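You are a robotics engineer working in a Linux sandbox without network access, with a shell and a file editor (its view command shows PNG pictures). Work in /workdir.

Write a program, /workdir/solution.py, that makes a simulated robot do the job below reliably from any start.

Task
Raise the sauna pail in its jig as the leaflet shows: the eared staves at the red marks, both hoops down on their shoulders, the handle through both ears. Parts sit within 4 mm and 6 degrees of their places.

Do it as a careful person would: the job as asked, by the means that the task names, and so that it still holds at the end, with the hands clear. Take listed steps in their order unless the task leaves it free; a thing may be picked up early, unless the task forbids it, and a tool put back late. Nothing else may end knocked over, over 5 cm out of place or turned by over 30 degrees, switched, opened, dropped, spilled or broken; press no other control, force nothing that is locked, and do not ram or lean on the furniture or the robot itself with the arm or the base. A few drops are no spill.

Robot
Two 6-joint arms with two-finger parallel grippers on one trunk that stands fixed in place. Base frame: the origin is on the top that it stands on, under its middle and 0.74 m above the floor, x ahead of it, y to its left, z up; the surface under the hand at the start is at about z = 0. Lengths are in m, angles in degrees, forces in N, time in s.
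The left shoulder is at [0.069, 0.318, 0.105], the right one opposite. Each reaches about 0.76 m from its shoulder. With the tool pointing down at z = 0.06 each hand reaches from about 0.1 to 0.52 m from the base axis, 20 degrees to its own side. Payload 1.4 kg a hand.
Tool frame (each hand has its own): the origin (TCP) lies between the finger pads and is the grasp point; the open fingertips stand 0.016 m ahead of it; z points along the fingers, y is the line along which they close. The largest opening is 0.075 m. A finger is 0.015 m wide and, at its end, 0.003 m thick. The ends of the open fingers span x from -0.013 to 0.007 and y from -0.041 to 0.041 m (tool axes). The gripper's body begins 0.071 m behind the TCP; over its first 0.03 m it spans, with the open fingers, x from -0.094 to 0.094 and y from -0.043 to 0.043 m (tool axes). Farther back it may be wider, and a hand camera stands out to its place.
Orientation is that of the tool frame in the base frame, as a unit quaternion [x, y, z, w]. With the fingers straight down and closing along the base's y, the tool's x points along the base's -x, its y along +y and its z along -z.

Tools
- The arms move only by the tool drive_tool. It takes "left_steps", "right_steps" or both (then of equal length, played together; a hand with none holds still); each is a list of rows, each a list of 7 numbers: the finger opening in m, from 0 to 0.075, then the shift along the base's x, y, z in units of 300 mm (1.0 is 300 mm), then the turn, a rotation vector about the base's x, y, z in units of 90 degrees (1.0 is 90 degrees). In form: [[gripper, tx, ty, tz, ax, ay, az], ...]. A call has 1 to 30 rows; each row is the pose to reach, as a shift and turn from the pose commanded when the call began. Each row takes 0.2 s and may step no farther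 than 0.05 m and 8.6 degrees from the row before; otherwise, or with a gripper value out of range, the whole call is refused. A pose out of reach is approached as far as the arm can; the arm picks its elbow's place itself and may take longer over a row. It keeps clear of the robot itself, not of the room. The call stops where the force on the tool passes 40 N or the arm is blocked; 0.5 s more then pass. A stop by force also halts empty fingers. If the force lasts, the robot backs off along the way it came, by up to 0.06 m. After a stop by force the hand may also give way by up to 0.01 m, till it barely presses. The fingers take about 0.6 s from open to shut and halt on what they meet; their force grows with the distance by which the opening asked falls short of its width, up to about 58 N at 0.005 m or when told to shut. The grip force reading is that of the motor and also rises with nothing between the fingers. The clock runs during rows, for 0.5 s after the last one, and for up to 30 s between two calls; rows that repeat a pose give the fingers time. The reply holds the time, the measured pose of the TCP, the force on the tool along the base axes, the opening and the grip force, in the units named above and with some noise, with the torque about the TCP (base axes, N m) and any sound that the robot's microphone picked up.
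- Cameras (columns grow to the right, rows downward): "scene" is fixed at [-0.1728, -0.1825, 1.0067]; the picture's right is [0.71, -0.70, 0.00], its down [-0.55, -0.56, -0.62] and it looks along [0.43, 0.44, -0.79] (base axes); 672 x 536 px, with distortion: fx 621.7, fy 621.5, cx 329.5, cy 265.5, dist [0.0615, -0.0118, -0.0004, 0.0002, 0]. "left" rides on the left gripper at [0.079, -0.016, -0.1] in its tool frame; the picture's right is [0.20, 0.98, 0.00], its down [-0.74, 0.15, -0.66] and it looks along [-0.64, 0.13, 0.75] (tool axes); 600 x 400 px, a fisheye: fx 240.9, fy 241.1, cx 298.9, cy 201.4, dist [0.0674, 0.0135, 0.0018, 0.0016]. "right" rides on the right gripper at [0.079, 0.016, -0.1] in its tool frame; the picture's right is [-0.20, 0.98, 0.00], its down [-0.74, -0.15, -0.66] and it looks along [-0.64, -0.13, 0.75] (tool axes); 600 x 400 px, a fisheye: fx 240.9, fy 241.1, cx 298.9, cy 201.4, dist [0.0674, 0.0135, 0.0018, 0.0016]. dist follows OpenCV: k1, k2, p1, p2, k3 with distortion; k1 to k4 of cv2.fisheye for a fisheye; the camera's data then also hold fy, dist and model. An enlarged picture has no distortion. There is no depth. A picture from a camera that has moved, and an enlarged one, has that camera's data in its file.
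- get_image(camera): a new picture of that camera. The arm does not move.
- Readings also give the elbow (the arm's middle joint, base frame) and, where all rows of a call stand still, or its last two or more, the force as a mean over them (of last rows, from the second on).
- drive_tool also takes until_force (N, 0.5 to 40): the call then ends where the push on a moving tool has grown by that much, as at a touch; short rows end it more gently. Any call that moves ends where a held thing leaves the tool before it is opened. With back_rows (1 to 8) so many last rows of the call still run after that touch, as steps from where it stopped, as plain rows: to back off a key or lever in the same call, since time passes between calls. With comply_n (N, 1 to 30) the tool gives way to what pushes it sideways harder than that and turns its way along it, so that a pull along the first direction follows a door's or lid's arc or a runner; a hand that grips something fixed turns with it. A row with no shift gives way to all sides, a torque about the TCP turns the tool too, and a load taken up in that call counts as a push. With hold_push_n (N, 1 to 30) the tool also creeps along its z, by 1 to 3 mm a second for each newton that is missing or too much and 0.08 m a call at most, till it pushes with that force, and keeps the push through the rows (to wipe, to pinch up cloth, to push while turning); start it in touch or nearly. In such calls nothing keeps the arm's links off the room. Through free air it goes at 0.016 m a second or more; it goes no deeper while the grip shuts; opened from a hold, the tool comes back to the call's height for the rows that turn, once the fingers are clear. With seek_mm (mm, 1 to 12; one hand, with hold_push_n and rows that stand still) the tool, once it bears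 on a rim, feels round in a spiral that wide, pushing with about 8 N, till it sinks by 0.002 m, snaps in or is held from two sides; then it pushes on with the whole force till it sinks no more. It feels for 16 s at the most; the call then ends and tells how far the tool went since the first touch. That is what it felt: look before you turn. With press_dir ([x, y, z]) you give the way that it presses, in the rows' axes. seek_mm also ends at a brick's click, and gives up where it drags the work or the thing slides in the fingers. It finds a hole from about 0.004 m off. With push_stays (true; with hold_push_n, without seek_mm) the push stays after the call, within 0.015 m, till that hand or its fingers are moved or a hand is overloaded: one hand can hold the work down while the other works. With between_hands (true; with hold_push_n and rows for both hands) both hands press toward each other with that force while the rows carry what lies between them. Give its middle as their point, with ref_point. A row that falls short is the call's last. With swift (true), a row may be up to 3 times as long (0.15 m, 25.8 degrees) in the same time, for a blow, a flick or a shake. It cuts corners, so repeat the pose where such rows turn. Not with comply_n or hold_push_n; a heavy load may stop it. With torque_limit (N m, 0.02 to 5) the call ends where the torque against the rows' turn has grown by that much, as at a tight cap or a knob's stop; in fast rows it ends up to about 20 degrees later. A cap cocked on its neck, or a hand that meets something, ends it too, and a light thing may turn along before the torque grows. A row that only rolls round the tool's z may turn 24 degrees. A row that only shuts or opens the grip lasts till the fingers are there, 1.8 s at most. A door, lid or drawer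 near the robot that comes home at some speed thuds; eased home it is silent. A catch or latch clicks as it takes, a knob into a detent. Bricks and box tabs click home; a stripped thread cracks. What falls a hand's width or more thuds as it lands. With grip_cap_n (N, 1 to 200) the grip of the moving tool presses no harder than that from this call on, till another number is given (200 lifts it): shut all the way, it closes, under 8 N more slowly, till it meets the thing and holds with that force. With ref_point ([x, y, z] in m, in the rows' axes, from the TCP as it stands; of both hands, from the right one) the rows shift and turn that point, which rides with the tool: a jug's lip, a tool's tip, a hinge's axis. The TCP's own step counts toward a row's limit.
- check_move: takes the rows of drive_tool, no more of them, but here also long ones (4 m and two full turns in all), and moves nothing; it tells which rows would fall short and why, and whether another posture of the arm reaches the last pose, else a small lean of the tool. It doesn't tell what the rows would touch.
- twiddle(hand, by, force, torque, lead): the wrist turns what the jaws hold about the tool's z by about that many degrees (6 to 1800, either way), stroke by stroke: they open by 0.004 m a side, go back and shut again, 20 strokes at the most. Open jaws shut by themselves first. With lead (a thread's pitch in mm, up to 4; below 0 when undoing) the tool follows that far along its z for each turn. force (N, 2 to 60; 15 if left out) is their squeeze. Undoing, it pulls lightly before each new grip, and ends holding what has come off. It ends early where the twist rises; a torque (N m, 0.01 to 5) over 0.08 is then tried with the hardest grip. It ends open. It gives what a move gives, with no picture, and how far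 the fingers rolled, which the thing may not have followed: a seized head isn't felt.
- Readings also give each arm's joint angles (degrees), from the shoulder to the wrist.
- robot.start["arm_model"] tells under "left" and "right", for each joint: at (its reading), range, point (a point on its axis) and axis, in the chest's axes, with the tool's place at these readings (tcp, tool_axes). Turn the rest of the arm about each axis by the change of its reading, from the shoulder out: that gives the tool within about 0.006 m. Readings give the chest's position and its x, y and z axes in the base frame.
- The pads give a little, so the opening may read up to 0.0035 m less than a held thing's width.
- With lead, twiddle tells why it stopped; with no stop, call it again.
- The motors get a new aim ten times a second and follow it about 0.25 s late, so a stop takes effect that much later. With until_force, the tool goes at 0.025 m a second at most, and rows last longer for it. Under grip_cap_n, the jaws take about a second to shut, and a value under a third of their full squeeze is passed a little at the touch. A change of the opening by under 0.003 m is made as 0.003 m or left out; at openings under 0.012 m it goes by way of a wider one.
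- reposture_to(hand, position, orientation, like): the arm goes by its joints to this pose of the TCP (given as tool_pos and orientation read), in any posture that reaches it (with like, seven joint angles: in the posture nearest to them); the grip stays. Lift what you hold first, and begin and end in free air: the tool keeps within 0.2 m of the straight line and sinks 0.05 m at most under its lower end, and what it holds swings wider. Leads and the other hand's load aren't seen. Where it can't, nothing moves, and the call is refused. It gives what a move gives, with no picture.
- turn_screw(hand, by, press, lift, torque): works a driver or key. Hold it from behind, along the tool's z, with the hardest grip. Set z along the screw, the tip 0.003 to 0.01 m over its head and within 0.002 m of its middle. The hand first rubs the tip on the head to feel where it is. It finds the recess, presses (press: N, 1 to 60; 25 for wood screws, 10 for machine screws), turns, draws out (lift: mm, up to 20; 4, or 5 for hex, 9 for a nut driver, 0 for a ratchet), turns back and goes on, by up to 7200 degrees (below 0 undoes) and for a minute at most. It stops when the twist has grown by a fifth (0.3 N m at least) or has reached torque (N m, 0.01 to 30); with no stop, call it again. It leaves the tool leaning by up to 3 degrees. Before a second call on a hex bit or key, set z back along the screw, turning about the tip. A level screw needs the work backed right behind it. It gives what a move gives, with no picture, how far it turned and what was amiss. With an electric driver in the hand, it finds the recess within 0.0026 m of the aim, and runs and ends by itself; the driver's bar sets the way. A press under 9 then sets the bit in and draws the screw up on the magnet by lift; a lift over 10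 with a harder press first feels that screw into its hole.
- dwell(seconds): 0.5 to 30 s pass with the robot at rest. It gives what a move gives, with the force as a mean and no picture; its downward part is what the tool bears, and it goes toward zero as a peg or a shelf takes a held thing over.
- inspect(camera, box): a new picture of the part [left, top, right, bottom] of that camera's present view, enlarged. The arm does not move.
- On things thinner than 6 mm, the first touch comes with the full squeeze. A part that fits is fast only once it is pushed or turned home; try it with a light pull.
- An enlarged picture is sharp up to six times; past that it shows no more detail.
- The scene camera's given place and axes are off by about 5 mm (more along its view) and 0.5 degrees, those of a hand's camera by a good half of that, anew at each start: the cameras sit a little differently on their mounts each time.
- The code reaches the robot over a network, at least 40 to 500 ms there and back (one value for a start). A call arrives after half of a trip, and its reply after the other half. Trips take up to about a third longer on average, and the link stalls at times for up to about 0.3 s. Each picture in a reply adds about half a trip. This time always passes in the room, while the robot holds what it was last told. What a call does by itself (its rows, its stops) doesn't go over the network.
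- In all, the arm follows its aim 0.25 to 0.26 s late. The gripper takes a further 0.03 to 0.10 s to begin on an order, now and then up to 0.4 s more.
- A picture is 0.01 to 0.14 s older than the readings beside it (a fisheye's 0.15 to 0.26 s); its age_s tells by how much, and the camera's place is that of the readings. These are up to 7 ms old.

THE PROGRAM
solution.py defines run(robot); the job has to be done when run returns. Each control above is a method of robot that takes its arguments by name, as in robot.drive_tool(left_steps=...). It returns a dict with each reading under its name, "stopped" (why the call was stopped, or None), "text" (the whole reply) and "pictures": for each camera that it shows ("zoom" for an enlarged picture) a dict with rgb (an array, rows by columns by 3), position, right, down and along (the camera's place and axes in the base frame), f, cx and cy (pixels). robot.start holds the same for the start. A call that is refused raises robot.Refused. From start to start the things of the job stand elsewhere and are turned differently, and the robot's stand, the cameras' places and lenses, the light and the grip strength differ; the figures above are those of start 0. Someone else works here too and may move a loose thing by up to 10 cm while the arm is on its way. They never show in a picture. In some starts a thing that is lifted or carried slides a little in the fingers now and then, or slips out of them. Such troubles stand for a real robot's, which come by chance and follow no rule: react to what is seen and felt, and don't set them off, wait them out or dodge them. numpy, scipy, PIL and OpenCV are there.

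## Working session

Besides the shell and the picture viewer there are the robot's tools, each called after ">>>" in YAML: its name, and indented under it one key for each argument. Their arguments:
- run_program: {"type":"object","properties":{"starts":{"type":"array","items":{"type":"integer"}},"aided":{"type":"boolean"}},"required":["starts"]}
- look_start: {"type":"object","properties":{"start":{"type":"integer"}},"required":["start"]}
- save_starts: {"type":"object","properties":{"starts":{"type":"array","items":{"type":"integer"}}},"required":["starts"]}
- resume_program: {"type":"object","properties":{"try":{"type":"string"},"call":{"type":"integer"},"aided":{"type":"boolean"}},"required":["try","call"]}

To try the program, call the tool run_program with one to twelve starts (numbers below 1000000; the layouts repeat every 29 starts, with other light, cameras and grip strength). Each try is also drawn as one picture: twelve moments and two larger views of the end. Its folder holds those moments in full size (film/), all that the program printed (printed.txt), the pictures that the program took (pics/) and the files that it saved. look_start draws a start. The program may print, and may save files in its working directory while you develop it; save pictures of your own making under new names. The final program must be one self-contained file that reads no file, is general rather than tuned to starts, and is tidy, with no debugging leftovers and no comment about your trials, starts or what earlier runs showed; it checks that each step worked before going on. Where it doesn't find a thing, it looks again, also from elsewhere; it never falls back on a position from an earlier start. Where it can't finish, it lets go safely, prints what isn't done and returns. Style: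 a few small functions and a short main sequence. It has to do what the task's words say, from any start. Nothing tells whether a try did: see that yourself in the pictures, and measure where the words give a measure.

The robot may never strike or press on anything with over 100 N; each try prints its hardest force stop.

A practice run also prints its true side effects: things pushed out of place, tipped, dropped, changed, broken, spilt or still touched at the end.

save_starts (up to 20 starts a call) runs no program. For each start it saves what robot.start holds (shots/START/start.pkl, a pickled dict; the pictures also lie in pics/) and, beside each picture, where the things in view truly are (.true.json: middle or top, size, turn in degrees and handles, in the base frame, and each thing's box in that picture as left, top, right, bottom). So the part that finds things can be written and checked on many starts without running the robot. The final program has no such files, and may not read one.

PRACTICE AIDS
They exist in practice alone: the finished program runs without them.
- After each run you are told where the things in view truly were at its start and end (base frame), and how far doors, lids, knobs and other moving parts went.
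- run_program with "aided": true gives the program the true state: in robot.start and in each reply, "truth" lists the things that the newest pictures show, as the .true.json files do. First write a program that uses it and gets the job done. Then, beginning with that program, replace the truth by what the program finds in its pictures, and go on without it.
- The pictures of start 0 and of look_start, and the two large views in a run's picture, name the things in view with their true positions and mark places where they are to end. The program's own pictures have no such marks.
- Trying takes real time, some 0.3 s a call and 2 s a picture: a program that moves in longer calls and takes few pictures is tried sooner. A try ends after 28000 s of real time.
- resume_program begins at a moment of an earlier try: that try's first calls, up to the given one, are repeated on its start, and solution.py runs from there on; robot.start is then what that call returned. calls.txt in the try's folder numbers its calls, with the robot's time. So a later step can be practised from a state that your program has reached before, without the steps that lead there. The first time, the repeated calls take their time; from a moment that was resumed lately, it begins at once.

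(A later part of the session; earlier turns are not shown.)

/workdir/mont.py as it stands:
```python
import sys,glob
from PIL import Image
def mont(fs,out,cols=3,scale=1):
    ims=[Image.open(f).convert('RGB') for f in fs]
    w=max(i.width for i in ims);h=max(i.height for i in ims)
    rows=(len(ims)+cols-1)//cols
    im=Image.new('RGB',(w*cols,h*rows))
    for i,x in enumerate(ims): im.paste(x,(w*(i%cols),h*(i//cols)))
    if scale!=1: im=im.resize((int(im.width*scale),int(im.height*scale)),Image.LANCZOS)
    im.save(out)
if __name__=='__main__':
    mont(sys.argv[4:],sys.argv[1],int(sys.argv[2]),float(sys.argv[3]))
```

>>> run_program:
  starts: [0,2,3,5,6,8,9,10,12,14,22,28]

```text
start 0: the program ran to its end; ended at 233 s after 106 calls; force stops 0; side effects: none; picture: runs/030_start0/film.png
truly, at the start (base frame, m): pail bottom middle [0.415, 0.648, 0.025], turned -98.0 degrees; plain stave middle [0.226, 0.52, 0.069], turned -90.0 degrees; plain stave middle [0.278, 0.52, 0.069], turned -90.0 degrees; plain stave middle [0.33, 0.52, 0.069], turned -90.0 degrees; plain stave middle [0.382, 0.52, 0.069], turned -90.0 degrees; eared stave middle [0.434, 0.52, 0.1], turned -90.0 degrees; plain stave middle [0.226, 0.18, 0.069], turned -90.0 degrees; plain stave middle [0.278, 0.18, 0.069], turned -90.0 degrees; plain stave middle [0.33, 0.18, 0.069], turned -90.0 degrees; plain stave middle [0.382, 0.18, 0.069], turned -90.0 degrees; eared stave middle [0.434, 0.18, 0.1], turned -90.0 degrees; broad hoop middle [0.197, 0.678, 0.011], turned -104.0 degrees; narrow hoop middle [0.317, -0.017, 0.007], turned -92.0 degrees; pail handle middle [0.44, 0.025, 0.027], turned -90.0 degrees; new leather middle [0.3, -0.365, 0.008], turned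 -90.0 degrees; new leather middle [0.25, -0.44, 0.008], turned -90.0 degrees
truly, at the end (base frame, m): pail bottom middle [0.3, 0.35, 0.047], turned -90.0 degrees; plain stave middle [0.226, 0.52, 0.069], turned -90.0 degrees; plain stave middle [0.278, 0.52, 0.069], turned -90.0 degrees; plain stave middle [0.33, 0.52, 0.069], turned -90.0 degrees; plain stave middle [0.382, 0.52, 0.069], turned -90.0 degrees; eared stave middle [0.301, 0.423, 0.106], turned -180.0 degrees; plain stave middle [0.226, 0.18, 0.069], turned -90.0 degrees; plain stave middle [0.278, 0.18, 0.069], turned -90.0 degrees; plain stave middle [0.33, 0.18, 0.069], turned -90.0 degrees; plain stave middle [0.382, 0.179, 0.069], turned -90.0 degrees; eared stave middle [0.301, 0.231, 0.022], turned -90.0 degrees; broad hoop middle [0.197, 0.678, 0.011], turned -104.0 degrees; narrow hoop middle [0.317, -0.017, 0.007], turned -92.0 degrees; pail handle middle [0.44, 0.025, 0.027], turned -90.0 degrees; new leather middle [0.3, -0.365, 0.008], turned -90.0 degrees; new leather middle [0.25, -0.44, 0.008], turned -90.0 degrees
   TROUBLE at call 84: a pose is out of reach
Trouble: a pose is out of reach
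Trouble: the eared stave is not where it was
   TROUBLE at call 104: the eared stave is lost
Trouble: the eared stave is lost
   TROUBLE at call 105: the eared stave is lost
Trouble: the eared stave is lost
NOT DONE the stave at 270 degrees
== end: call 106, 533s cpu 53 0:0 1:1 2:16 3:43 4:72

start 2: the program ran to its end; ended at 891 s after 552 calls; force stops 0; side effects: none; picture: runs/030_start2/film.png
truly, at the start (base frame, m): pail bottom middle [0.479, 0.657, 0.025], turned -120.0 degrees; plain stave middle [0.226, 0.52, 0.069], turned -90.0 degrees; plain stave middle [0.278, 0.52, 0.069], turned -90.0 degrees; plain stave middle [0.33, 0.52, 0.069], turned -90.0 degrees; plain stave middle [0.382, 0.52, 0.069], turned -90.0 degrees; eared stave middle [0.434, 0.52, 0.1], turned -90.0 degrees; plain stave middle [0.226, 0.18, 0.069], turned -90.0 degrees; plain stave middle [0.278, 0.18, 0.069], turned -90.0 degrees; plain stave middle [0.33, 0.18, 0.069], turned -90.0 degrees; plain stave middle [0.382, 0.18, 0.069], turned -90.0 degrees; eared stave middle [0.434, 0.18, 0.1], turned -90.0 degrees; broad hoop middle [0.27, 0.708, 0.011], turned -96.0 degrees; narrow hoop middle [0.183, 0.006, 0.007], turned -83.0 degrees; pail handle middle [0.44, 0.025, 0.027], turned -90.0 degrees; new leather middle [0.3, -0.365, 0.008], turned -90.0 degrees; new leather middle [0.25, -0.44, 0.008], turned -90.0 degrees
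truly, at the end (base frame, m): pail bottom middle [0.3, 0.35, 0.047], turned -162.0 degrees; plain stave middle [0.259, 0.408, 0.075], turned -144.0 degrees; plain stave middle [0.344, 0.41, 0.075], turned 143.0 degrees; plain stave middle [0.233, 0.371, 0.075], turned -108.0 degrees; plain stave middle [0.37, 0.373, 0.075], turned 108.0 degrees; eared stave middle [0.302, 0.426, 0.106], turned 179.0 degrees; plain stave middle [0.229, 0.325, 0.075], turned -71.0 degrees; plain stave middle [0.257, 0.29, 0.075], turned -35.0 degrees; plain stave middle [0.343, 0.291, 0.075], turned 36.0 degrees; plain stave middle [0.369, 0.328, 0.075], turned 72.0 degrees; eared stave middle [0.3, 0.277, 0.106], turned 1.0 degrees; broad hoop middle [0.299, 0.351, 0.055], turned -55.0 degrees; narrow hoop middle [0.182, 0.005, 0.007], turned -83.0 degrees; pail handle middle [0.44, 0.025, 0.027], turned -90.0 degrees; new leather middle [0.3, -0.365, 0.008], turned -90.0 degrees; new leather middle [0.25, -0.44, 0.008], turned -90.0 degrees
   TROUBLE at call 450: the way is blocked
Trouble: the way is blocked
   TROUBLE at call 472: the way is blocked
Trouble: the way is blocked
   TROUBLE at call 494: the way is blocked
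Trouble: the way is blocked
   TROUBLE at call 517: the way is blocked
Trouble: the way is blocked
NOT DONE the narrow hoop
== end: call 552, 1757s cpu 150 0:0 1:1 2:16 3:50 4:84 5:114 6:147 7:175 8:204 9:241 10:267 11:293 12:316 13:344 14:415 15:420

start 3: the program ran to its end; ended at 373 s after 171 calls; force stops 0; side effects: pail stave9 is still touched; picture: runs/030_start3/film.png
truly, at the start (base frame, m): pail bottom middle [0.434, 0.699, 0.025], turned -89.0 degrees; plain stave middle [0.226, 0.52, 0.069], turned -90.0 degrees; plain stave middle [0.278, 0.52, 0.069], turned -90.0 degrees; plain stave middle [0.33, 0.52, 0.069], turned -90.0 degrees; plain stave middle [0.382, 0.52, 0.069], turned -90.0 degrees; eared stave middle [0.434, 0.519, 0.1], turned -90.0 degrees; plain stave middle [0.226, 0.18, 0.069], turned -90.0 degrees; plain stave middle [0.278, 0.18, 0.069], turned -90.0 degrees; plain stave middle [0.33, 0.18, 0.069], turned -90.0 degrees; plain stave middle [0.382, 0.18, 0.069], turned -90.0 degrees; eared stave middle [0.434, 0.18, 0.1], turned -90.0 degrees; broad hoop middle [0.244, 0.681, 0.011], turned -89.0 degrees; narrow hoop middle [0.207, 0.002, 0.007], turned -117.0 degrees; pail handle middle [0.44, 0.025, 0.027], turned -90.0 degrees; new leather middle [0.3, -0.365, 0.008], turned -90.0 degrees; new leather middle [0.25, -0.44, 0.008], turned -90.0 degrees
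truly, at the end (base frame, m): pail bottom middle [0.3, 0.35, 0.047], turned -90.0 degrees; plain stave middle [0.226, 0.52, 0.069], turned -90.0 degrees; plain stave middle [0.278, 0.52, 0.069], turned -90.0 degrees; plain stave middle [0.33, 0.52, 0.069], turned -90.0 degrees; plain stave middle [0.382, 0.52, 0.069], turned -90.0 degrees; eared stave middle [0.3, 0.423, 0.106], turned -180.0 degrees; plain stave middle [0.226, 0.18, 0.069], turned -90.0 degrees; plain stave middle [0.278, 0.18, 0.069], turned -90.0 degrees; plain stave middle [0.33, 0.18, 0.069], turned -90.0 degrees; plain stave middle [0.382, 0.18, 0.069], turned -90.0 degrees; eared stave middle [0.435, 0.181, 0.121], turned -90.0 degrees; broad hoop middle [0.244, 0.681, 0.011], turned -89.0 degrees; narrow hoop middle [0.207, 0.002, 0.007], turned -117.0 degrees; pail handle middle [0.44, 0.025, 0.027], turned -90.0 degrees; new leather middle [0.3, -0.365, 0.008], turned -90.0 degrees; leaflet middle [0.592, 0.244, 0.133], turned -94.0 degrees
   SLID at call 28 bottom [ 6.86 -0.74 10.59 -1.42  0.62 -4.58]
   TROUBLE at call 101: the way is blocked
Trouble: the way is blocked
   TROUBLE at call 108: the way is blocked
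Trouble: the way is blocked
   TROUBLE at call 115: the way is blocked
Trouble: the way is blocked
   TROUBLE at call 122: the way is blocked
Trouble: the way is blocked
NOT DONE the stave at 270 degrees
   TROUBLE at call 129: the way is blocked
Trouble: the way is blocked
   TROUBLE at call 154: the way is blocked
Trouble: the way is blocked
   TROUBLE at call 165: the way is blocked
Trouble: the way is blocked
   TROUBLE at call 170: the way is blocked
Trouble: the way is blocked
== end: call 171, 730s cpu 54 0:0 1:1 2:16 3:51 4:81

start 5: the program ran to its end; ended at 432 s after 215 calls; force stops 0; side effects: pail stave9 is still touched; picture: runs/030_start5/film.png
truly, at the start (base frame, m): pail bottom middle [0.491, 0.636, 0.025], turned -98.0 degrees; plain stave middle [0.226, 0.52, 0.069], turned -90.0 degrees; plain stave middle [0.278, 0.52, 0.069], turned -90.0 degrees; plain stave middle [0.33, 0.52, 0.069], turned -90.0 degrees; plain stave middle [0.382, 0.52, 0.069], turned -90.0 degrees; eared stave middle [0.434, 0.521, 0.1], turned -88.0 degrees; plain stave middle [0.226, 0.18, 0.069], turned -90.0 degrees; plain stave middle [0.278, 0.18, 0.069], turned -90.0 degrees; plain stave middle [0.33, 0.18, 0.069], turned -90.0 degrees; plain stave middle [0.382, 0.18, 0.069], turned -90.0 degrees; eared stave middle [0.434, 0.18, 0.1], turned -90.0 degrees; broad hoop middle [0.251, 0.717, 0.011], turned -89.0 degrees; narrow hoop middle [0.327, 0.042, 0.007], turned -88.0 degrees; pail handle middle [0.44, 0.025, 0.027], turned -90.0 degrees; new leather middle [0.3, -0.365, 0.008], turned -90.0 degrees; new leather middle [0.25, -0.44, 0.008], turned -90.0 degrees
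truly, at the end (base frame, m): pail bottom middle [0.299, 0.351, 0.047], turned -90.0 degrees; plain stave middle [0.226, 0.52, 0.069], turned -90.0 degrees; plain stave middle [0.278, 0.52, 0.069], turned -90.0 degrees; plain stave middle [0.33, 0.52, 0.069], turned -90.0 degrees; plain stave middle [0.382, 0.52, 0.069], turned -90.0 degrees; eared stave middle [0.301, 0.424, 0.106], turned 179.0 degrees; plain stave middle [0.226, 0.18, 0.069], turned -90.0 degrees; plain stave middle [0.278, 0.18, 0.069], turned -90.0 degrees; plain stave middle [0.33, 0.18, 0.069], turned -90.0 degrees; plain stave middle [0.382, 0.18, 0.069], turned -90.0 degrees; eared stave middle [0.433, 0.185, 0.12], turned -90.0 degrees; broad hoop middle [0.251, 0.717, 0.011], turned -89.0 degrees; narrow hoop middle [0.327, 0.042, 0.007], turned -88.0 degrees; pail handle middle [0.44, 0.025, 0.027], turned -90.0 degrees; new leather middle [0.3, -0.365, 0.008], turned -90.0 degrees; leaflet middle [0.582, 0.252, 0.133], turned -94.0 degrees
   TROUBLE at call 101: the eared stave does not go down
Trouble: the eared stave does not go down
   TROUBLE at call 117: the eared stave does not go down
Trouble: the eared stave does not go down
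   TROUBLE at call 133: the eared stave does not go down
Trouble: the eared stave does not go down
   TROUBLE at call 151: the eared stave does not go down
Trouble: the eared stave does not go down
NOT DONE the stave at 270 degrees
   TROUBLE at call 170: the way is blocked
Trouble: the way is blocked
   TROUBLE at call 180: the way is blocked
Trouble: the way is blocked
   TROUBLE at call 196: the way is blocked
Trouble: the way is blocked
   TROUBLE at call 214: the way is blocked
Trouble: the way is blocked
== end: call 215, 882s cpu 78 0:0 1:1 2:16 3:43 4:70

start 6: the program ran to its end; ended at 1078 s after 664 calls; force stops 0; side effects: none; picture: runs/030_start6/film.png
truly, at the start (base frame, m): pail bottom middle [0.486, 0.691, 0.025], turned -78.0 degrees; plain stave middle [0.226, 0.52, 0.069], turned -90.0 degrees; plain stave middle [0.278, 0.52, 0.069], turned -90.0 degrees; plain stave middle [0.33, 0.52, 0.069], turned -90.0 degrees; plain stave middle [0.382, 0.52, 0.069], turned -90.0 degrees; eared stave middle [0.434, 0.52, 0.1], turned -90.0 degrees; plain stave middle [0.226, 0.18, 0.069], turned -90.0 degrees; plain stave middle [0.278, 0.18, 0.069], turned -90.0 degrees; plain stave middle [0.33, 0.18, 0.069], turned -90.0 degrees; plain stave middle [0.382, 0.18, 0.069], turned -90.0 degrees; eared stave middle [0.434, 0.18, 0.1], turned -90.0 degrees; broad hoop middle [0.278, 0.715, 0.011], turned -75.0 degrees; narrow hoop middle [0.179, 0.033, 0.007], turned -99.0 degrees; pail handle middle [0.44, 0.025, 0.027], turned -90.0 degrees; new leather middle [0.3, -0.365, 0.008], turned -90.0 degrees; new leather middle [0.25, -0.44, 0.008], turned -90.0 degrees
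truly, at the end (base frame, m): pail bottom middle [0.3, 0.35, 0.047], turned -126.0 degrees; plain stave middle [0.257, 0.409, 0.075], turned -144.0 degrees; plain stave middle [0.343, 0.409, 0.075], turned 145.0 degrees; plain stave middle [0.23, 0.373, 0.075], turned -108.0 degrees; plain stave middle [0.37, 0.373, 0.075], turned 109.0 degrees; eared stave middle [0.3, 0.424, 0.106], turned -180.0 degrees; plain stave middle [0.23, 0.328, 0.075], turned -73.0 degrees; plain stave middle [0.256, 0.291, 0.075], turned -36.0 degrees; plain stave middle [0.344, 0.291, 0.075], turned 36.0 degrees; plain stave middle [0.37, 0.328, 0.075], turned 72.0 degrees; eared stave middle [0.301, 0.276, 0.106], turned 0.0 degrees; broad hoop middle [0.3, 0.35, 0.055], turned -111.0 degrees; narrow hoop middle [0.3, 0.35, 0.111], turned 90.0 degrees; pail handle middle [0.301, 0.349, 0.179], turned -90.0 degrees; new leather middle [0.3, -0.365, 0.008], turned -90.0 degrees; new leather middle [0.25, -0.44, 0.008], turned -90.0 degrees
Trouble: the narrow hoop is not where it was
   TROUBLE at call 454: the way is blocked
Trouble: the way is blocked
   TROUBLE at call 479: the way is blocked
Trouble: the way is blocked
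   SLID at call 547 handle [-3.08  0.28  2.82 -0.01 -1.32  0.7 ]
== end: call 664, 2212s cpu 166 0:0 1:1 2:16 3:42 4:71 5:106 6:137 7:166 8:193 9:219 10:251 11:278 12:306 13:336 14:404 15:406 16:530 17:532 18:628

start 8: the program ran to its end; ended at 1067 s after 590 calls; force stops 0; side effects: none; picture: runs/030_start8/film.png
truly, at the start (base frame, m): pail bottom middle [0.594, 0.584, 0.025], turned -78.0 degrees; plain stave middle [0.226, 0.52, 0.069], turned -90.0 degrees; plain stave middle [0.278, 0.52, 0.069], turned -90.0 degrees; plain stave middle [0.33, 0.52, 0.069], turned -90.0 degrees; plain stave middle [0.382, 0.52, 0.069], turned -90.0 degrees; eared stave middle [0.434, 0.52, 0.1], turned -90.0 degrees; plain stave middle [0.226, 0.18, 0.069], turned -90.0 degrees; plain stave middle [0.278, 0.18, 0.069], turned -90.0 degrees; plain stave middle [0.33, 0.18, 0.069], turned -90.0 degrees; plain stave middle [0.382, 0.18, 0.069], turned -90.0 degrees; eared stave middle [0.434, 0.18, 0.1], turned -90.0 degrees; broad hoop middle [0.2, 0.691, 0.011], turned -102.0 degrees; narrow hoop middle [0.247, -0.015, 0.007], turned -89.0 degrees; pail handle middle [0.44, 0.025, 0.027], turned -90.0 degrees; new leather middle [0.3, -0.365, 0.008], turned -90.0 degrees; new leather middle [0.25, -0.44, 0.008], turned -90.0 degrees
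truly, at the end (base frame, m): pail bottom middle [0.3, 0.35, 0.047], turned -90.0 degrees; plain stave middle [0.257, 0.409, 0.075], turned -144.0 degrees; plain stave middle [0.343, 0.409, 0.075], turned 144.0 degrees; plain stave middle [0.23, 0.372, 0.075], turned -108.0 degrees; plain stave middle [0.37, 0.373, 0.075], turned 109.0 degrees; eared stave middle [0.3, 0.424, 0.106], turned -180.0 degrees; plain stave middle [0.231, 0.326, 0.075], turned -71.0 degrees; plain stave middle [0.258, 0.29, 0.075], turned -35.0 degrees; plain stave middle [0.344, 0.291, 0.075], turned 36.0 degrees; plain stave middle [0.37, 0.327, 0.075], turned 72.0 degrees; eared stave middle [0.301, 0.276, 0.106], turned 1.0 degrees; broad hoop middle [0.3, 0.35, 0.055], turned -107.0 degrees; narrow hoop middle [0.3, 0.35, 0.111], turned -4.0 degrees; pail handle middle [0.301, 0.349, 0.179], turned -90.0 degrees; new leather middle [0.3, -0.365, 0.008], turned -90.0 degrees; new leather middle [0.25, -0.44, 0.008], turned -90.0 degrees
== end: call 590, 2049s cpu 155 0:0 1:1 2:16 3:51 4:85 5:116 6:144 7:171 8:198 9:225 10:251 11:278 12:303 13:339 14:413 15:415 16:469 17:471 18:563

start 9: the program ran to its end; ended at 713 s after 384 calls; force stops 0; side effects: pail stave1 is still touched; picture: runs/030_start9/film.png
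truly, at the start (base frame, m): pail bottom middle [0.378, 0.733, 0.025], turned -97.0 degrees; plain stave middle [0.226, 0.52, 0.069], turned -90.0 degrees; plain stave middle [0.278, 0.52, 0.069], turned -90.0 degrees; plain stave middle [0.33, 0.52, 0.069], turned -90.0 degrees; plain stave middle [0.382, 0.52, 0.069], turned -90.0 degrees; eared stave middle [0.434, 0.52, 0.1], turned -90.0 degrees; plain stave middle [0.226, 0.18, 0.069], turned -90.0 degrees; plain stave middle [0.278, 0.18, 0.069], turned -90.0 degrees; plain stave middle [0.33, 0.18, 0.069], turned -90.0 degrees; plain stave middle [0.382, 0.18, 0.069], turned -90.0 degrees; eared stave middle [0.434, 0.18, 0.1], turned -90.0 degrees; broad hoop middle [0.185, 0.671, 0.011], turned -79.0 degrees; narrow hoop middle [0.278, 0.021, 0.007], turned -99.0 degrees; pail handle middle [0.44, 0.025, 0.027], turned -90.0 degrees; new leather middle [0.3, -0.365, 0.008], turned -90.0 degrees; new leather middle [0.25, -0.44, 0.008], turned -90.0 degrees
truly, at the end (base frame, m): pail bottom middle [0.3, 0.349, 0.047], turned -162.0 degrees; plain stave middle [0.254, 0.408, 0.075], turned -142.0 degrees; plain stave middle [0.277, 0.518, 0.089], turned -90.0 degrees; plain stave middle [0.229, 0.371, 0.075], turned -106.0 degrees; plain stave middle [0.382, 0.52, 0.069], turned -90.0 degrees; eared stave middle [0.296, 0.424, 0.106], turned -177.0 degrees; plain stave middle [0.23, 0.325, 0.075], turned -71.0 degrees; plain stave middle [0.257, 0.29, 0.075], turned -35.0 degrees; plain stave middle [0.33, 0.18, 0.069], turned -90.0 degrees; plain stave middle [0.382, 0.18, 0.069], turned -90.0 degrees; eared stave middle [0.3, 0.276, 0.106], turned 0.0 degrees; broad hoop middle [0.185, 0.671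, 0.011], turned -79.0 degrees; narrow hoop middle [0.278, 0.021, 0.007], turned -99.0 degrees; pail handle middle [0.44, 0.025, 0.027], turned -90.0 degrees; new leather middle [0.3, -0.365, 0.008], turned -90.0 degrees; new leather middle [0.25, -0.44, 0.008], turned -90.0 degrees
   TROUBLE at call 226: the plain stave does not go down
Trouble: the plain stave does not go down
   TROUBLE at call 285: the plain stave does not go down
Trouble: the plain stave does not go down
   TROUBLE at call 309: the plain stave does not go down
Trouble: the plain stave does not go down
   TROUBLE at call 325: the plain stave does not go down
Trouble: the plain stave does not go down
   TROUBLE at call 338: the plain stave does not go down
Trouble: the plain stave does not go down
NOT DONE the stave at 54 degrees
   TROUBLE at call 351: the way is blocked
Trouble: the way is blocked
   TROUBLE at call 363: the way is blocked
Trouble: the way is blocked
   TROUBLE at call 375: the way is blocked
Trouble: the way is blocked
   TROUBLE at call 383: the way is blocked
Trouble: the way is blocked
== end: call 384, 1373s cpu 117 0:0 1:1 2:16 3:48 4:77 5:111 6:144 7:172 8:201 9:244

start 10: the program ran to its end; ended at 1072 s after 672 calls; force stops 0; side effects: none; picture: runs/030_start10/film.png
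truly, at the start (base frame, m): pail bottom middle [0.575, 0.64, 0.025], turned -85.0 degrees; plain stave middle [0.226, 0.52, 0.069], turned -90.0 degrees; plain stave middle [0.278, 0.52, 0.069], turned -90.0 degrees; plain stave middle [0.33, 0.52, 0.069], turned -90.0 degrees; plain stave middle [0.382, 0.52, 0.069], turned -90.0 degrees; eared stave middle [0.434, 0.519, 0.1], turned -90.0 degrees; plain stave middle [0.226, 0.18, 0.069], turned -90.0 degrees; plain stave middle [0.278, 0.18, 0.069], turned -90.0 degrees; plain stave middle [0.33, 0.18, 0.069], turned -90.0 degrees; plain stave middle [0.382, 0.18, 0.069], turned -90.0 degrees; eared stave middle [0.434, 0.18, 0.1], turned -90.0 degrees; broad hoop middle [0.265, 0.672, 0.011], turned -87.0 degrees; narrow hoop middle [0.231, 0.0, 0.007], turned -75.0 degrees; pail handle middle [0.44, 0.025, 0.027], turned -90.0 degrees; new leather middle [0.3, -0.365, 0.008], turned -90.0 degrees; new leather middle [0.25, -0.44, 0.008], turned -90.0 degrees
truly, at the end (base frame, m): pail bottom middle [0.3, 0.35, 0.047], turned -126.0 degrees; plain stave middle [0.257, 0.409, 0.075], turned -144.0 degrees; plain stave middle [0.344, 0.409, 0.075], turned 144.0 degrees; plain stave middle [0.23, 0.372, 0.075], turned -108.0 degrees; plain stave middle [0.37, 0.372, 0.075], turned 109.0 degrees; eared stave middle [0.301, 0.423, 0.106], turned -180.0 degrees; plain stave middle [0.231, 0.327, 0.075], turned -72.0 degrees; plain stave middle [0.257, 0.291, 0.075], turned -36.0 degrees; plain stave middle [0.344, 0.291, 0.075], turned 36.0 degrees; plain stave middle [0.37, 0.327, 0.075], turned 72.0 degrees; eared stave middle [0.301, 0.275, 0.106], turned 0.0 degrees; broad hoop middle [0.301, 0.35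, 0.055], turned -76.0 degrees; narrow hoop middle [0.3, 0.349, 0.111], turned -38.0 degrees; pail handle middle [0.3, 0.348, 0.179], turned -90.0 degrees; new leather middle [0.3, -0.365, 0.008], turned -90.0 degrees; new leather middle [0.25, -0.44, 0.008], turned -90.0 degrees
   TROUBLE at call 59: the bottom is off its seat
Trouble: the bottom is off its seat
   SLID at call 452 narrow hoop [-0.03  1.03  0.39  0.77  4.4  -1.97]
   SLID at call 480 narrow hoop [ 0.54  0.46 -2.24  2.48  7.35 -3.31]
   TROUBLE at call 485: the way is blocked
Trouble: the way is blocked
== end: call 672, 2220s cpu 162 0:0 1:1 2:16 3:92 4:119 5:147 6:178 7:204 8:229 9:256 10:289 11:315 12:339 13:367 14:435 15:437 16:553 17:555 18:645

start 12: the program ran to its end; ended at 1241 s after 639 calls; force stops 0; side effects: none; picture: runs/030_start12/film.png
truly, at the start (base frame, m): pail bottom middle [0.418, 0.679, 0.025], turned -73.0 degrees; plain stave middle [0.226, 0.52, 0.069], turned -90.0 degrees; plain stave middle [0.278, 0.52, 0.069], turned -90.0 degrees; plain stave middle [0.33, 0.52, 0.069], turned -90.0 degrees; plain stave middle [0.382, 0.52, 0.069], turned -90.0 degrees; eared stave middle [0.434, 0.52, 0.1], turned -90.0 degrees; plain stave middle [0.226, 0.18, 0.069], turned -90.0 degrees; plain stave middle [0.278, 0.18, 0.069], turned -90.0 degrees; plain stave middle [0.33, 0.18, 0.069], turned -90.0 degrees; plain stave middle [0.382, 0.18, 0.069], turned -90.0 degrees; eared stave middle [0.434, 0.18, 0.1], turned -90.0 degrees; broad hoop middle [0.184, 0.689, 0.011], turned -80.0 degrees; narrow hoop middle [0.293, 0.009, 0.007], turned -53.0 degrees; pail handle middle [0.44, 0.025, 0.027], turned -90.0 degrees; new leather middle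 [0.3, -0.365, 0.008], turned -90.0 degrees; leaflet middle [0.632, 0.312, 0.133], turned -92.0 degrees
truly, at the end (base frame, m): pail bottom middle [0.3, 0.35, 0.047], turned -54.0 degrees; plain stave middle [0.258, 0.41, 0.075], turned -144.0 degrees; plain stave middle [0.344, 0.409, 0.075], turned 144.0 degrees; plain stave middle [0.23, 0.373, 0.075], turned -108.0 degrees; plain stave middle [0.371, 0.372, 0.075], turned 108.0 degrees; eared stave middle [0.302, 0.424, 0.106], turned 179.0 degrees; plain stave middle [0.23, 0.327, 0.075], turned -71.0 degrees; plain stave middle [0.257, 0.291, 0.075], turned -35.0 degrees; plain stave middle [0.344, 0.291, 0.075], turned 36.0 degrees; plain stave middle [0.37, 0.327, 0.075], turned 72.0 degrees; eared stave middle [0.3, 0.276, 0.106], turned 0.0 degrees; broad hoop middle [0.3, 0.35, 0.055], turned -55.0 degrees; narrow hoop middle [0.3, 0.35, 0.111], turned -27.0 degrees; pail handle middle [0.301, 0.349, 0.179], turned -90.0 degrees; new leather middle [0.3, -0.365, 0.008], turned -90.0 degrees; new leather middle [0.25, -0.44, 0.008], turned -90.0 degrees
   SLID at call 28 bottom [ 1.69 -1.76 -5.1   1.31 -2.85  2.86]
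   !! 338 stopped in row 3 (left hand): the arm was blocked; the commanded pose is now the measured one []
Trouble: the arm was stopped: stopped in row 3 (left hand): the arm was blocked; the commanded pose is now the measured one
Trouble: the broad hoop is not down
   TROUBLE at call 446: the way is blocked
Trouble: the way is blocked
== end: call 639, 2489s cpu 160 0:0 1:1 2:16 3:45 4:74 5:103 6:132 7:159 8:189 9:221 10:247 11:277 12:303 13:333 14:407 15:416 16:496 17:498 18:608

start 14: the program ran to its end; ended at 505 s after 250 calls; force stops 0; side effects: none; picture: runs/030_start14/film.png
truly, at the start (base frame, m): pail bottom middle [0.466, 0.681, 0.025], turned -72.0 degrees; plain stave middle [0.226, 0.52, 0.069], turned -90.0 degrees; plain stave middle [0.278, 0.52, 0.069], turned -90.0 degrees; plain stave middle [0.33, 0.52, 0.069], turned -90.0 degrees; plain stave middle [0.382, 0.52, 0.069], turned -90.0 degrees; eared stave middle [0.434, 0.52, 0.1], turned -90.0 degrees; plain stave middle [0.226, 0.18, 0.069], turned -90.0 degrees; plain stave middle [0.278, 0.18, 0.069], turned -90.0 degrees; plain stave middle [0.33, 0.18, 0.069], turned -90.0 degrees; plain stave middle [0.382, 0.18, 0.069], turned -90.0 degrees; eared stave middle [0.434, 0.18, 0.1], turned -90.0 degrees; broad hoop middle [0.261, 0.694, 0.011], turned -93.0 degrees; narrow hoop middle [0.213, -0.007, 0.007], turned -106.0 degrees; pail handle middle [0.44, 0.025, 0.027], turned -90.0 degrees; new leather middle [0.3, -0.365, 0.008], turned -90.0 degrees; new leather middle [0.25, -0.44, 0.008], turned -90.0 degrees
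truly, at the end (base frame, m): pail bottom middle [0.299, 0.35, 0.047], turned -126.0 degrees; plain stave middle [0.257, 0.41, 0.075], turned -143.0 degrees; plain stave middle [0.344, 0.409, 0.075], turned 144.0 degrees; plain stave middle [0.23, 0.373, 0.075], turned -108.0 degrees; plain stave middle [0.382, 0.52, 0.069], turned -90.0 degrees; eared stave middle [0.3, 0.424, 0.106], turned -179.0 degrees; plain stave middle [0.23, 0.326, 0.075], turned -71.0 degrees; plain stave middle [0.257, 0.29, 0.075], turned -35.0 degrees; plain stave middle [0.33, 0.18, 0.069], turned -90.0 degrees; plain stave middle [0.382, 0.18, 0.069], turned -90.0 degrees; eared stave middle [0.301, 0.276, 0.106], turned 0.0 degrees; broad hoop middle [0.261, 0.694, 0.011], turned -93.0 degrees; narrow hoop middle [0.213, -0.007, 0.007], turned -106.0 degrees; pail handle middle [0.44, 0.025, 0.027], turned -90.0 degrees; new leather middle [0.3, -0.365, 0.008], turned -90.0 degrees; new leather middle [0.25, -0.44, 0.008], turned -90.0 degrees
Trouble: the plain stave is not where it was
   TROUBLE at call 247: the plain stave is lost
Trouble: the plain stave is lost
   TROUBLE at call 248: the plain stave is lost
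Trouble: the plain stave is lost
   TROUBLE at call 249: the plain stave is lost
Trouble: the plain stave is lost
NOT DONE the stave at 54 degrees
== end: call 250, 976s cpu 92 0:0 1:1 2:16 3:46 4:71 5:101 6:130 7:161 8:193 9:221

start 22: the program ran to its end; ended at 603 s after 314 calls; force stops 0; side effects: pail stave7 is still touched; picture: runs/030_start22/film.png
truly, at the start (base frame, m): pail bottom middle [0.46, 0.689, 0.025], turned -68.0 degrees; plain stave middle [0.226, 0.52, 0.069], turned -90.0 degrees; plain stave middle [0.278, 0.52, 0.069], turned -90.0 degrees; plain stave middle [0.33, 0.52, 0.069], turned -90.0 degrees; plain stave middle [0.382, 0.52, 0.069], turned -90.0 degrees; eared stave middle [0.434, 0.52, 0.1], turned -90.0 degrees; plain stave middle [0.226, 0.18, 0.069], turned -90.0 degrees; plain stave middle [0.278, 0.18, 0.069], turned -90.0 degrees; plain stave middle [0.33, 0.18, 0.069], turned -90.0 degrees; plain stave middle [0.382, 0.18, 0.069], turned -90.0 degrees; eared stave middle [0.434, 0.18, 0.1], turned -90.0 degrees; broad hoop middle [0.223, 0.709, 0.011], turned -91.0 degrees; narrow hoop middle [0.284, 0.026, 0.007], turned -98.0 degrees; pail handle middle [0.44, 0.025, 0.027], turned -90.0 degrees; new leather middle [0.3, -0.365, 0.008], turned -90.0 degrees; new leather middle [0.25, -0.44, 0.008], turned -90.0 degrees
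truly, at the end (base frame, m): pail bottom middle [0.3, 0.35, 0.047], turned -90.0 degrees; plain stave middle [0.256, 0.41, 0.075], turned -144.0 degrees; plain stave middle [0.343, 0.41, 0.075], turned 144.0 degrees; plain stave middle [0.23, 0.373, 0.075], turned -108.0 degrees; plain stave middle [0.37, 0.373, 0.075], turned 108.0 degrees; eared stave middle [0.299, 0.424, 0.106], turned -180.0 degrees; plain stave middle [0.23, 0.327, 0.075], turned -72.0 degrees; plain stave middle [0.256, 0.29, 0.075], turned -36.0 degrees; plain stave middle [0.342, 0.29, 0.075], turned 36.0 degrees; plain stave middle [0.382, 0.18, 0.069], turned -90.0 degrees; eared stave middle [0.299, 0.276, 0.106], turned -1.0 degrees; broad hoop middle [0.223, 0.709, 0.011], turned -91.0 degrees; narrow hoop middle [0.284, 0.026, 0.007], turned -98.0 degrees; pail handle middle [0.44, 0.025, 0.027], turned -90.0 degrees; new leather middle [0.3, -0.365, 0.008], turned -90.0 degrees; new leather middle [0.25, -0.44, 0.008], turned -90.0 degrees
   SLID at call 282 plain stave [-0.7   0.16  1.22 -0.35 -1.1   0.35]
   TROUBLE at call 282: the plain stave is not over its place
Trouble: the plain stave is not over its place
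   TROUBLE at call 308: the plain stave is off its seat
Trouble: the plain stave is off its seat
Trouble: the plain stave is not where it was
   TROUBLE at call 313: the plain stave is lost
Trouble: the plain stave is lost
NOT DONE the stave at 306 degrees
== end: call 314, 1254s cpu 114 0:0 1:1 2:16 3:42 4:74 5:103 6:129 7:156 8:188 9:212 10:238 11:263

start 28: the program ran to its end; ended at 1111 s after 604 calls; force stops 0; side effects: none; picture: runs/030_start28/film.png
truly, at the start (base frame, m): pail bottom middle [0.579, 0.588, 0.025], turned -75.0 degrees; plain stave middle [0.226, 0.52, 0.069], turned -90.0 degrees; plain stave middle [0.278, 0.52, 0.069], turned -90.0 degrees; plain stave middle [0.33, 0.52, 0.069], turned -90.0 degrees; plain stave middle [0.382, 0.52, 0.069], turned -90.0 degrees; eared stave middle [0.434, 0.52, 0.1], turned -90.0 degrees; plain stave middle [0.226, 0.18, 0.069], turned -90.0 degrees; plain stave middle [0.278, 0.18, 0.069], turned -90.0 degrees; plain stave middle [0.33, 0.18, 0.069], turned -90.0 degrees; plain stave middle [0.382, 0.18, 0.069], turned -90.0 degrees; eared stave middle [0.434, 0.18, 0.1], turned -90.0 degrees; broad hoop middle [0.168, 0.659, 0.011], turned -94.0 degrees; narrow hoop middle [0.307, -0.014, 0.007], turned -79.0 degrees; pail handle middle [0.44, 0.025, 0.027], turned -90.0 degrees; new leather middle [0.3, -0.365, 0.008], turned -90.0 degrees; new leather middle [0.25, -0.44, 0.008], turned -90.0 degrees
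truly, at the end (base frame, m): pail bottom middle [0.3, 0.35, 0.047], turned -90.0 degrees; plain stave middle [0.257, 0.409, 0.075], turned -144.0 degrees; plain stave middle [0.343, 0.409, 0.075], turned 144.0 degrees; plain stave middle [0.23, 0.373, 0.075], turned -108.0 degrees; plain stave middle [0.37, 0.372, 0.075], turned 108.0 degrees; eared stave middle [0.3, 0.425, 0.106], turned 180.0 degrees; plain stave middle [0.23, 0.327, 0.075], turned -72.0 degrees; plain stave middle [0.256, 0.291, 0.075], turned -36.0 degrees; plain stave middle [0.343, 0.291, 0.075], turned 36.0 degrees; plain stave middle [0.37, 0.327, 0.075], turned 73.0 degrees; eared stave middle [0.3, 0.277, 0.106], turned 1.0 degrees; broad hoop middle [0.3, 0.35, 0.055], turned -84.0 degrees; narrow hoop middle [0.3, 0.351, 0.111], turned -24.0 degrees; pail handle middle [0.301, 0.349, 0.179], turned -90.0 degrees; new leather middle [0.3, -0.365, 0.008], turned -90.0 degrees; new leather middle [0.25, -0.44, 0.008], turned -90.0 degrees
== end: call 604, 2254s cpu 163 0:0 1:1 2:16 3:58 4:88 5:122 6:150 7:179 8:206 9:230 10:256 11:281 12:305 13:329 14:401 15:403 16:467 17:469 18:572
```

```bash
cd /workdir; for s in 0 3 5; do echo "#### $s"; sed -n '/== 4 /,$p' runs/030_start$s/log.txt | cut -c1-130 | head -48; done
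```

```text
#### 0
== 4 the stave at 270 degrees: call 72, 402s
   route 44 rows 4.8s
   [76] jig 0.00 n13 [0. 0. 0. 0. 0. 0.]
   [76] jig 0.00 n13 [0. 0. 0. 0. 0. 0.]
   [76] eared stave 0.72 n138 [-0.65  0.05  0.13 -0.01  0.13 -0.58]
   settle 0.86 in 3
   [82] jig 0.93 n42 [-0.76 -0.22 -0.59 -0.01  0.26  0.03]
   [82] eared stave 0.74 n162 [ 0.18 -0.09 -0.18  0.02  0.02  0.39]
   near True [-0.4  -0.27  0.28  0.6  -0.22  0.37] 6 6
   width 6.2
   [84] jig 0.95 n42 [ 0.54  0.45 -0.05  0.04 -0.11  0.04]
   TROUBLE at call 84: a pose is out of reach
   route 46 rows 2.0s
   [88] jig 0.86 n290 [-0.07  0.23  0.23  0.32 -0.03 -0.28]
   [88] eared stave 0.30 n133 [ 0.14  2.08 -0.07 -0.73  0.02  1.79]
   [88] eared stave 0.23 n129 [ 5.51  1.5  -2.57  0.15  1.1   0.86]
   settle 0.51 in 4
   [93] jig 0.88 n292 [ 0.22 -0.14 -0.11 -0.1  -0.06  0.16]
   [93] eared stave 0.30 n122 [-0.06 -0.58 -0.01  1.26 -0.    0.47]
   [93] eared stave 0.29 n127 [-4.36 -0.96 -2.66  2.09 -0.06  1.26]
   settle 0.62 in 4
   [98] jig 0.87 n291 [ 0.14 -0.21 -0.35 -0.11  0.03  0.06]
   [98] eared stave 0.21 n126 [-0.03 -0.55  0.03 -0.98  0.01  2.21]
   [98] eared stave 0.27 n114 [ 9.11  1.27 -4.43 -0.96  6.29  0.66]
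   near True [ 0.23 -0.55 -0.44 -0.02 -0.08 -0.14] 2.5 2.5
   [100] jig 0.89 n322 [ 0.1  -0.09  0.11 -0.05 -0.08  0.06]
   [100] eared stave 0.24 n124 [ 0.01 -0.13  0.03 -0.92  0.    0.45]
   [100] eared stave 0.29 n121 [ 2.05 -0.06  1.28 -0.32  0.17  0.29]
   near True [-0.37  1.01 -0.34  0.22 -0.13  0.31] 3.5 3
   [103] jig 0.81 n281 [ 0.1  -0.2  -0.03 -0.06 -0.04 -0.05]
   [103] eared stave 0.28 n136 [-0.44  0.89  0.76 -2.06 -2.65  3.45]
   TROUBLE at call 104: the eared stave is lost
   TROUBLE at call 105: the eared stave is lost
NOT DONE the stave at 270 degrees
== end: call 106, 533s cpu 53 0:0 1:1 2:16 3:43 4:72
#### 3
== 4 the stave at 270 degrees: call 81, 438s
   route 45 rows 3.9s
   [85] jig 1.00 n21 [-0.08 -0.04 -0.05  0.03  0.03 -0.01]
   [85] eared stave 0.63 n140 [-0.2  -0.05 -0.09  0.01  0.09 -0.14]
   settle 1.07 in 2
   [90] jig 0.98 n43 [-0.46 -0.44  0.08 -0.07  0.09 -0.02]
   [90] eared stave 0.69 n163 [-0.14 -0.05 -0.08  0.01 -0.03  0.04]
   near True [-0.94 -0.85  1.15  0.04 -0.03  0.17] 6 6
   width 6.1000000000000005
   [92] jig 0.95 n43 [ 0.06  0.06 -0.04 -0.02 -0.    0.02]
   [94] jig 0.00 n11 [0. 0. 0. 0. 0. 0.]
   [94] jig 0.00 n11 [0. 0. 0. 0. 0. 0.]
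   [94] eared stave 0.75 n124 [ 0.11 -1.12  0.02 -0.08  0.03  0.15]
   [94] eared stave 0.76 n118 [ 0.23 -1.06  0.77  0.06  1.22  0.06]
   route 47 rows 2.9s
   [97] jig 0.85 n296 [ 0.29  0.12  0.29  0.09 -0.16  0.02]
   [97] eared stave 0.35 n121 [ 0.56 -0.46  0.27 -0.19 -0.04 -1.58]
   [97] eared stave 0.49 n124 [ 2.9  -0.36  3.3  -0.26 -1.7  -1.45]
   TROUBLE at call 101: the way is blocked
   route 2 rows 0.0s
   [104] jig 0.85 n290 [-0.06 -0.05 -0.36  0.01  0.09 -0.05]
   [104] eared stave 0.40 n122 [-0.32 -0.58 -0.02  0.39 -0.03 -1.19]
   [104] eared stave 0.55 n126 [ 4.11 -0.44  4.2  -0.23 -2.   -1.43]
   TROUBLE at call 108: the way is blocked
   route 2 rows 0.0s
   [111] jig 0.86 n288 [ 0.03  0.11  0.06  0.04 -0.03  0.06]
   [111] eared stave 0.44 n122 [-0.58 -0.71 -0.16  0.5  -0.01 -0.99]
   [111] eared stave 0.56 n127 [ 3.96 -0.38  4.99 -0.28 -2.14 -1.29]
   TROUBLE at call 115: the way is blocked
   route 2 rows 0.0s
   [118] jig 0.87 n288 [ 0.15  0.07  0.1   0.02 -0.07  0.07]
   [118] eared stave 0.43 n122 [-0.54 -0.61 -0.12  0.32 -0.02 -1.11]
   [118] eared stave 0.56 n128 [ 4.27 -0.43  5.06 -0.21 -2.15 -1.23]
   TROUBLE at call 122: the way is blocked
NOT DONE the stave at 270 degrees
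   route 48 rows 3.4s
   TROUBLE at call 129: the way is blocked
   route 1 rows 0.0s
   settle 2.61 in 14
   TROUBLE at call 154: the way is blocked
   route 5 rows 0.0s
   settle 0.66 in 7
   TROUBLE at call 165: the way is blocked
   route 1 rows 0.0s
   settle 0.68 in 1
   TROUBLE at call 170: the way is blocked
== end: call 171, 730s cpu 54 0:0 1:1 2:16 3:51 4:81
#### 5
== 4 the stave at 270 degrees: call 70, 433s
   route 42 rows 13.2s
   [74] jig 1.00 n26 [-0.67 -0.47  0.22 -0.04  0.07 -0.04]
   [74] eared stave 0.63 n149 [-0.19 -0.08 -0.12  0.01  0.09 -0.21]
   settle 1.00 in 2
   [79] jig 0.93 n59 [ 0.25 -0.03 -0.08 -0.01 -0.03 -0.01]
   [79] eared stave 0.62 n179 [-0.02 -0.08 -0.17  0.01 -0.08  0.04]
   near True [ 0.45 -0.51  0.6   0.03 -0.1   0.04] 6 6
   width 6.1000000000000005
   [81] jig 0.81 n59 [-0.01 -0.03 -0.03 -0.01  0.02 -0.  ]
   [83] jig 1.00 n21 [-0.1  -0.08 -0.14 -0.01  0.06 -0.  ]
   [83] eared stave 0.68 n137 [-0.05 -0.91 -0.08 -0.41  0.04 -0.31]
   [83] eared stave 0.67 n135 [-0.62 -0.66  1.06 -0.29  1.64 -0.53]
   route 49 rows 5.0s
   [86] jig 0.83 n314 [ 0.39 -0.11 -0.31 -0.04 -0.12 -0.09]
   [86] eared stave 0.58 n136 [ 0.16 -0.86  0.07  0.12 -0.01 -0.84]
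   [86] eared stave 0.67 n137 [ 2.42 -0.85  1.77 -0.12 -0.79 -0.9 ]
   settle 0.70 in 1
   [88] jig 0.84 n310 [ 0.28  0.04  0.26  0.01 -0.15 -0.01]
   [88] eared stave 0.62 n136 [-0.35 -0.93 -0.13  0.23 -0.01 -0.68]
   [88] eared stave 0.65 n133 [ 2.72 -0.61  3.45 -0.22 -0.01 -1.15]
   settle 0.33 in 10
   [99] jig 0.88 n318 [ 0.07  0.25 -0.09  0.07  0.01  0.08]
   [99] eared stave 0.60 n136 [-0.53 -0.85 -0.17  0.14  0.   -0.75]
   [99] eared stave 0.67 n135 [ 2.43 -0.55  3.62 -0.28 -0.83 -1.03]
   near True [-0.9   0.14 -0.15 -0.09  0.12  0.09] 2.5 2.5
   [101] jig 0.87 n298 [ 0.46  0.15  1.29 -0.   -0.49  0.04]
   [101] eared stave 0.58 n137 [ 0.41 -1.02  0.14 -0.12  0.01 -0.11]
   [101] eared stave 0.63 n129 [ 2.81 -0.51  2.11 -0.83  2.8  -1.27]
   near False [-2.45  9.5  16.13  3.05  0.34 -0.04] 3.5 3
   TROUBLE at call 101: the eared stave does not go down
   route 3 rows 0.0s
   [106] jig 0.32 n316 [ 0.12 -0.07  0.32 -0.   -0.15  0.01]
   [106] jig 0.88 n326 [-0.91 -0.46 -1.52 -0.07  0.59 -0.09]
   [106] eared stave 0.53 n137 [ 0.27 -1.1   0.11 -0.15  0.01 -0.  ]
   [106] eared stave 0.67 n129 [ 2.94 -0.8   2.69 -0.32  3.03 -0.85]
   settle 0.56 in 3
   [110] jig 0.88 n315 [ 0.13 -0.2  -0.02 -0.05 -0.   -0.05]
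   [110] eared stave 0.56 n137 [-0.12 -1.15 -0.14  0.17  0.04  0.08]
   [110] eared stave 0.68 n134 [ 3.42 -0.82  4.67 -0.08  0.54 -0.27]
   settle 0.61 in 4
   [115] jig 0.86 n317 [ 0.2   0.22  0.1   0.06 -0.07  0.08]
   [115] eared stave 0.52 n139 [-0.38 -1.06 -0.23  0.17  0.06 -0.06]
   [115] eared stave 0.62 n128 [ 2.58 -0.53  4.28 -0.18  2.05 -0.81]
   near True [-0.13  0.16  0.58 -0.17  0.13  0.24] 2.5 2.5
   [117] jig 0.87 n351 [ 0.08  0.2   0.22  0.03 -0.07  0.03]
   [117] eared stave 0.53 n137 [ 0.25 -1.19  0.    0.17  0.03  0.24]
   [117] eared stave 0.62 n127 [ 2.83 -0.71  1.02 -0.52  3.65 -1.26]
```

```bash
cd /workdir; python3 mont.py v/a.png 3 0.55 runs/030_start0/ov/0084.jpg runs/030_start0/ov/0088.jpg runs/030_start0/ov/0098.jpg runs/030_start3/ov/0092.jpg runs/030_start3/ov/0094.jpg runs/030_start3/ov/0097.jpg runs/030_start5/ov/0083.jpg runs/030_start5/ov/0099.jpg runs/030_start5/ov/0101.jpg
```

```text
(no output)
```

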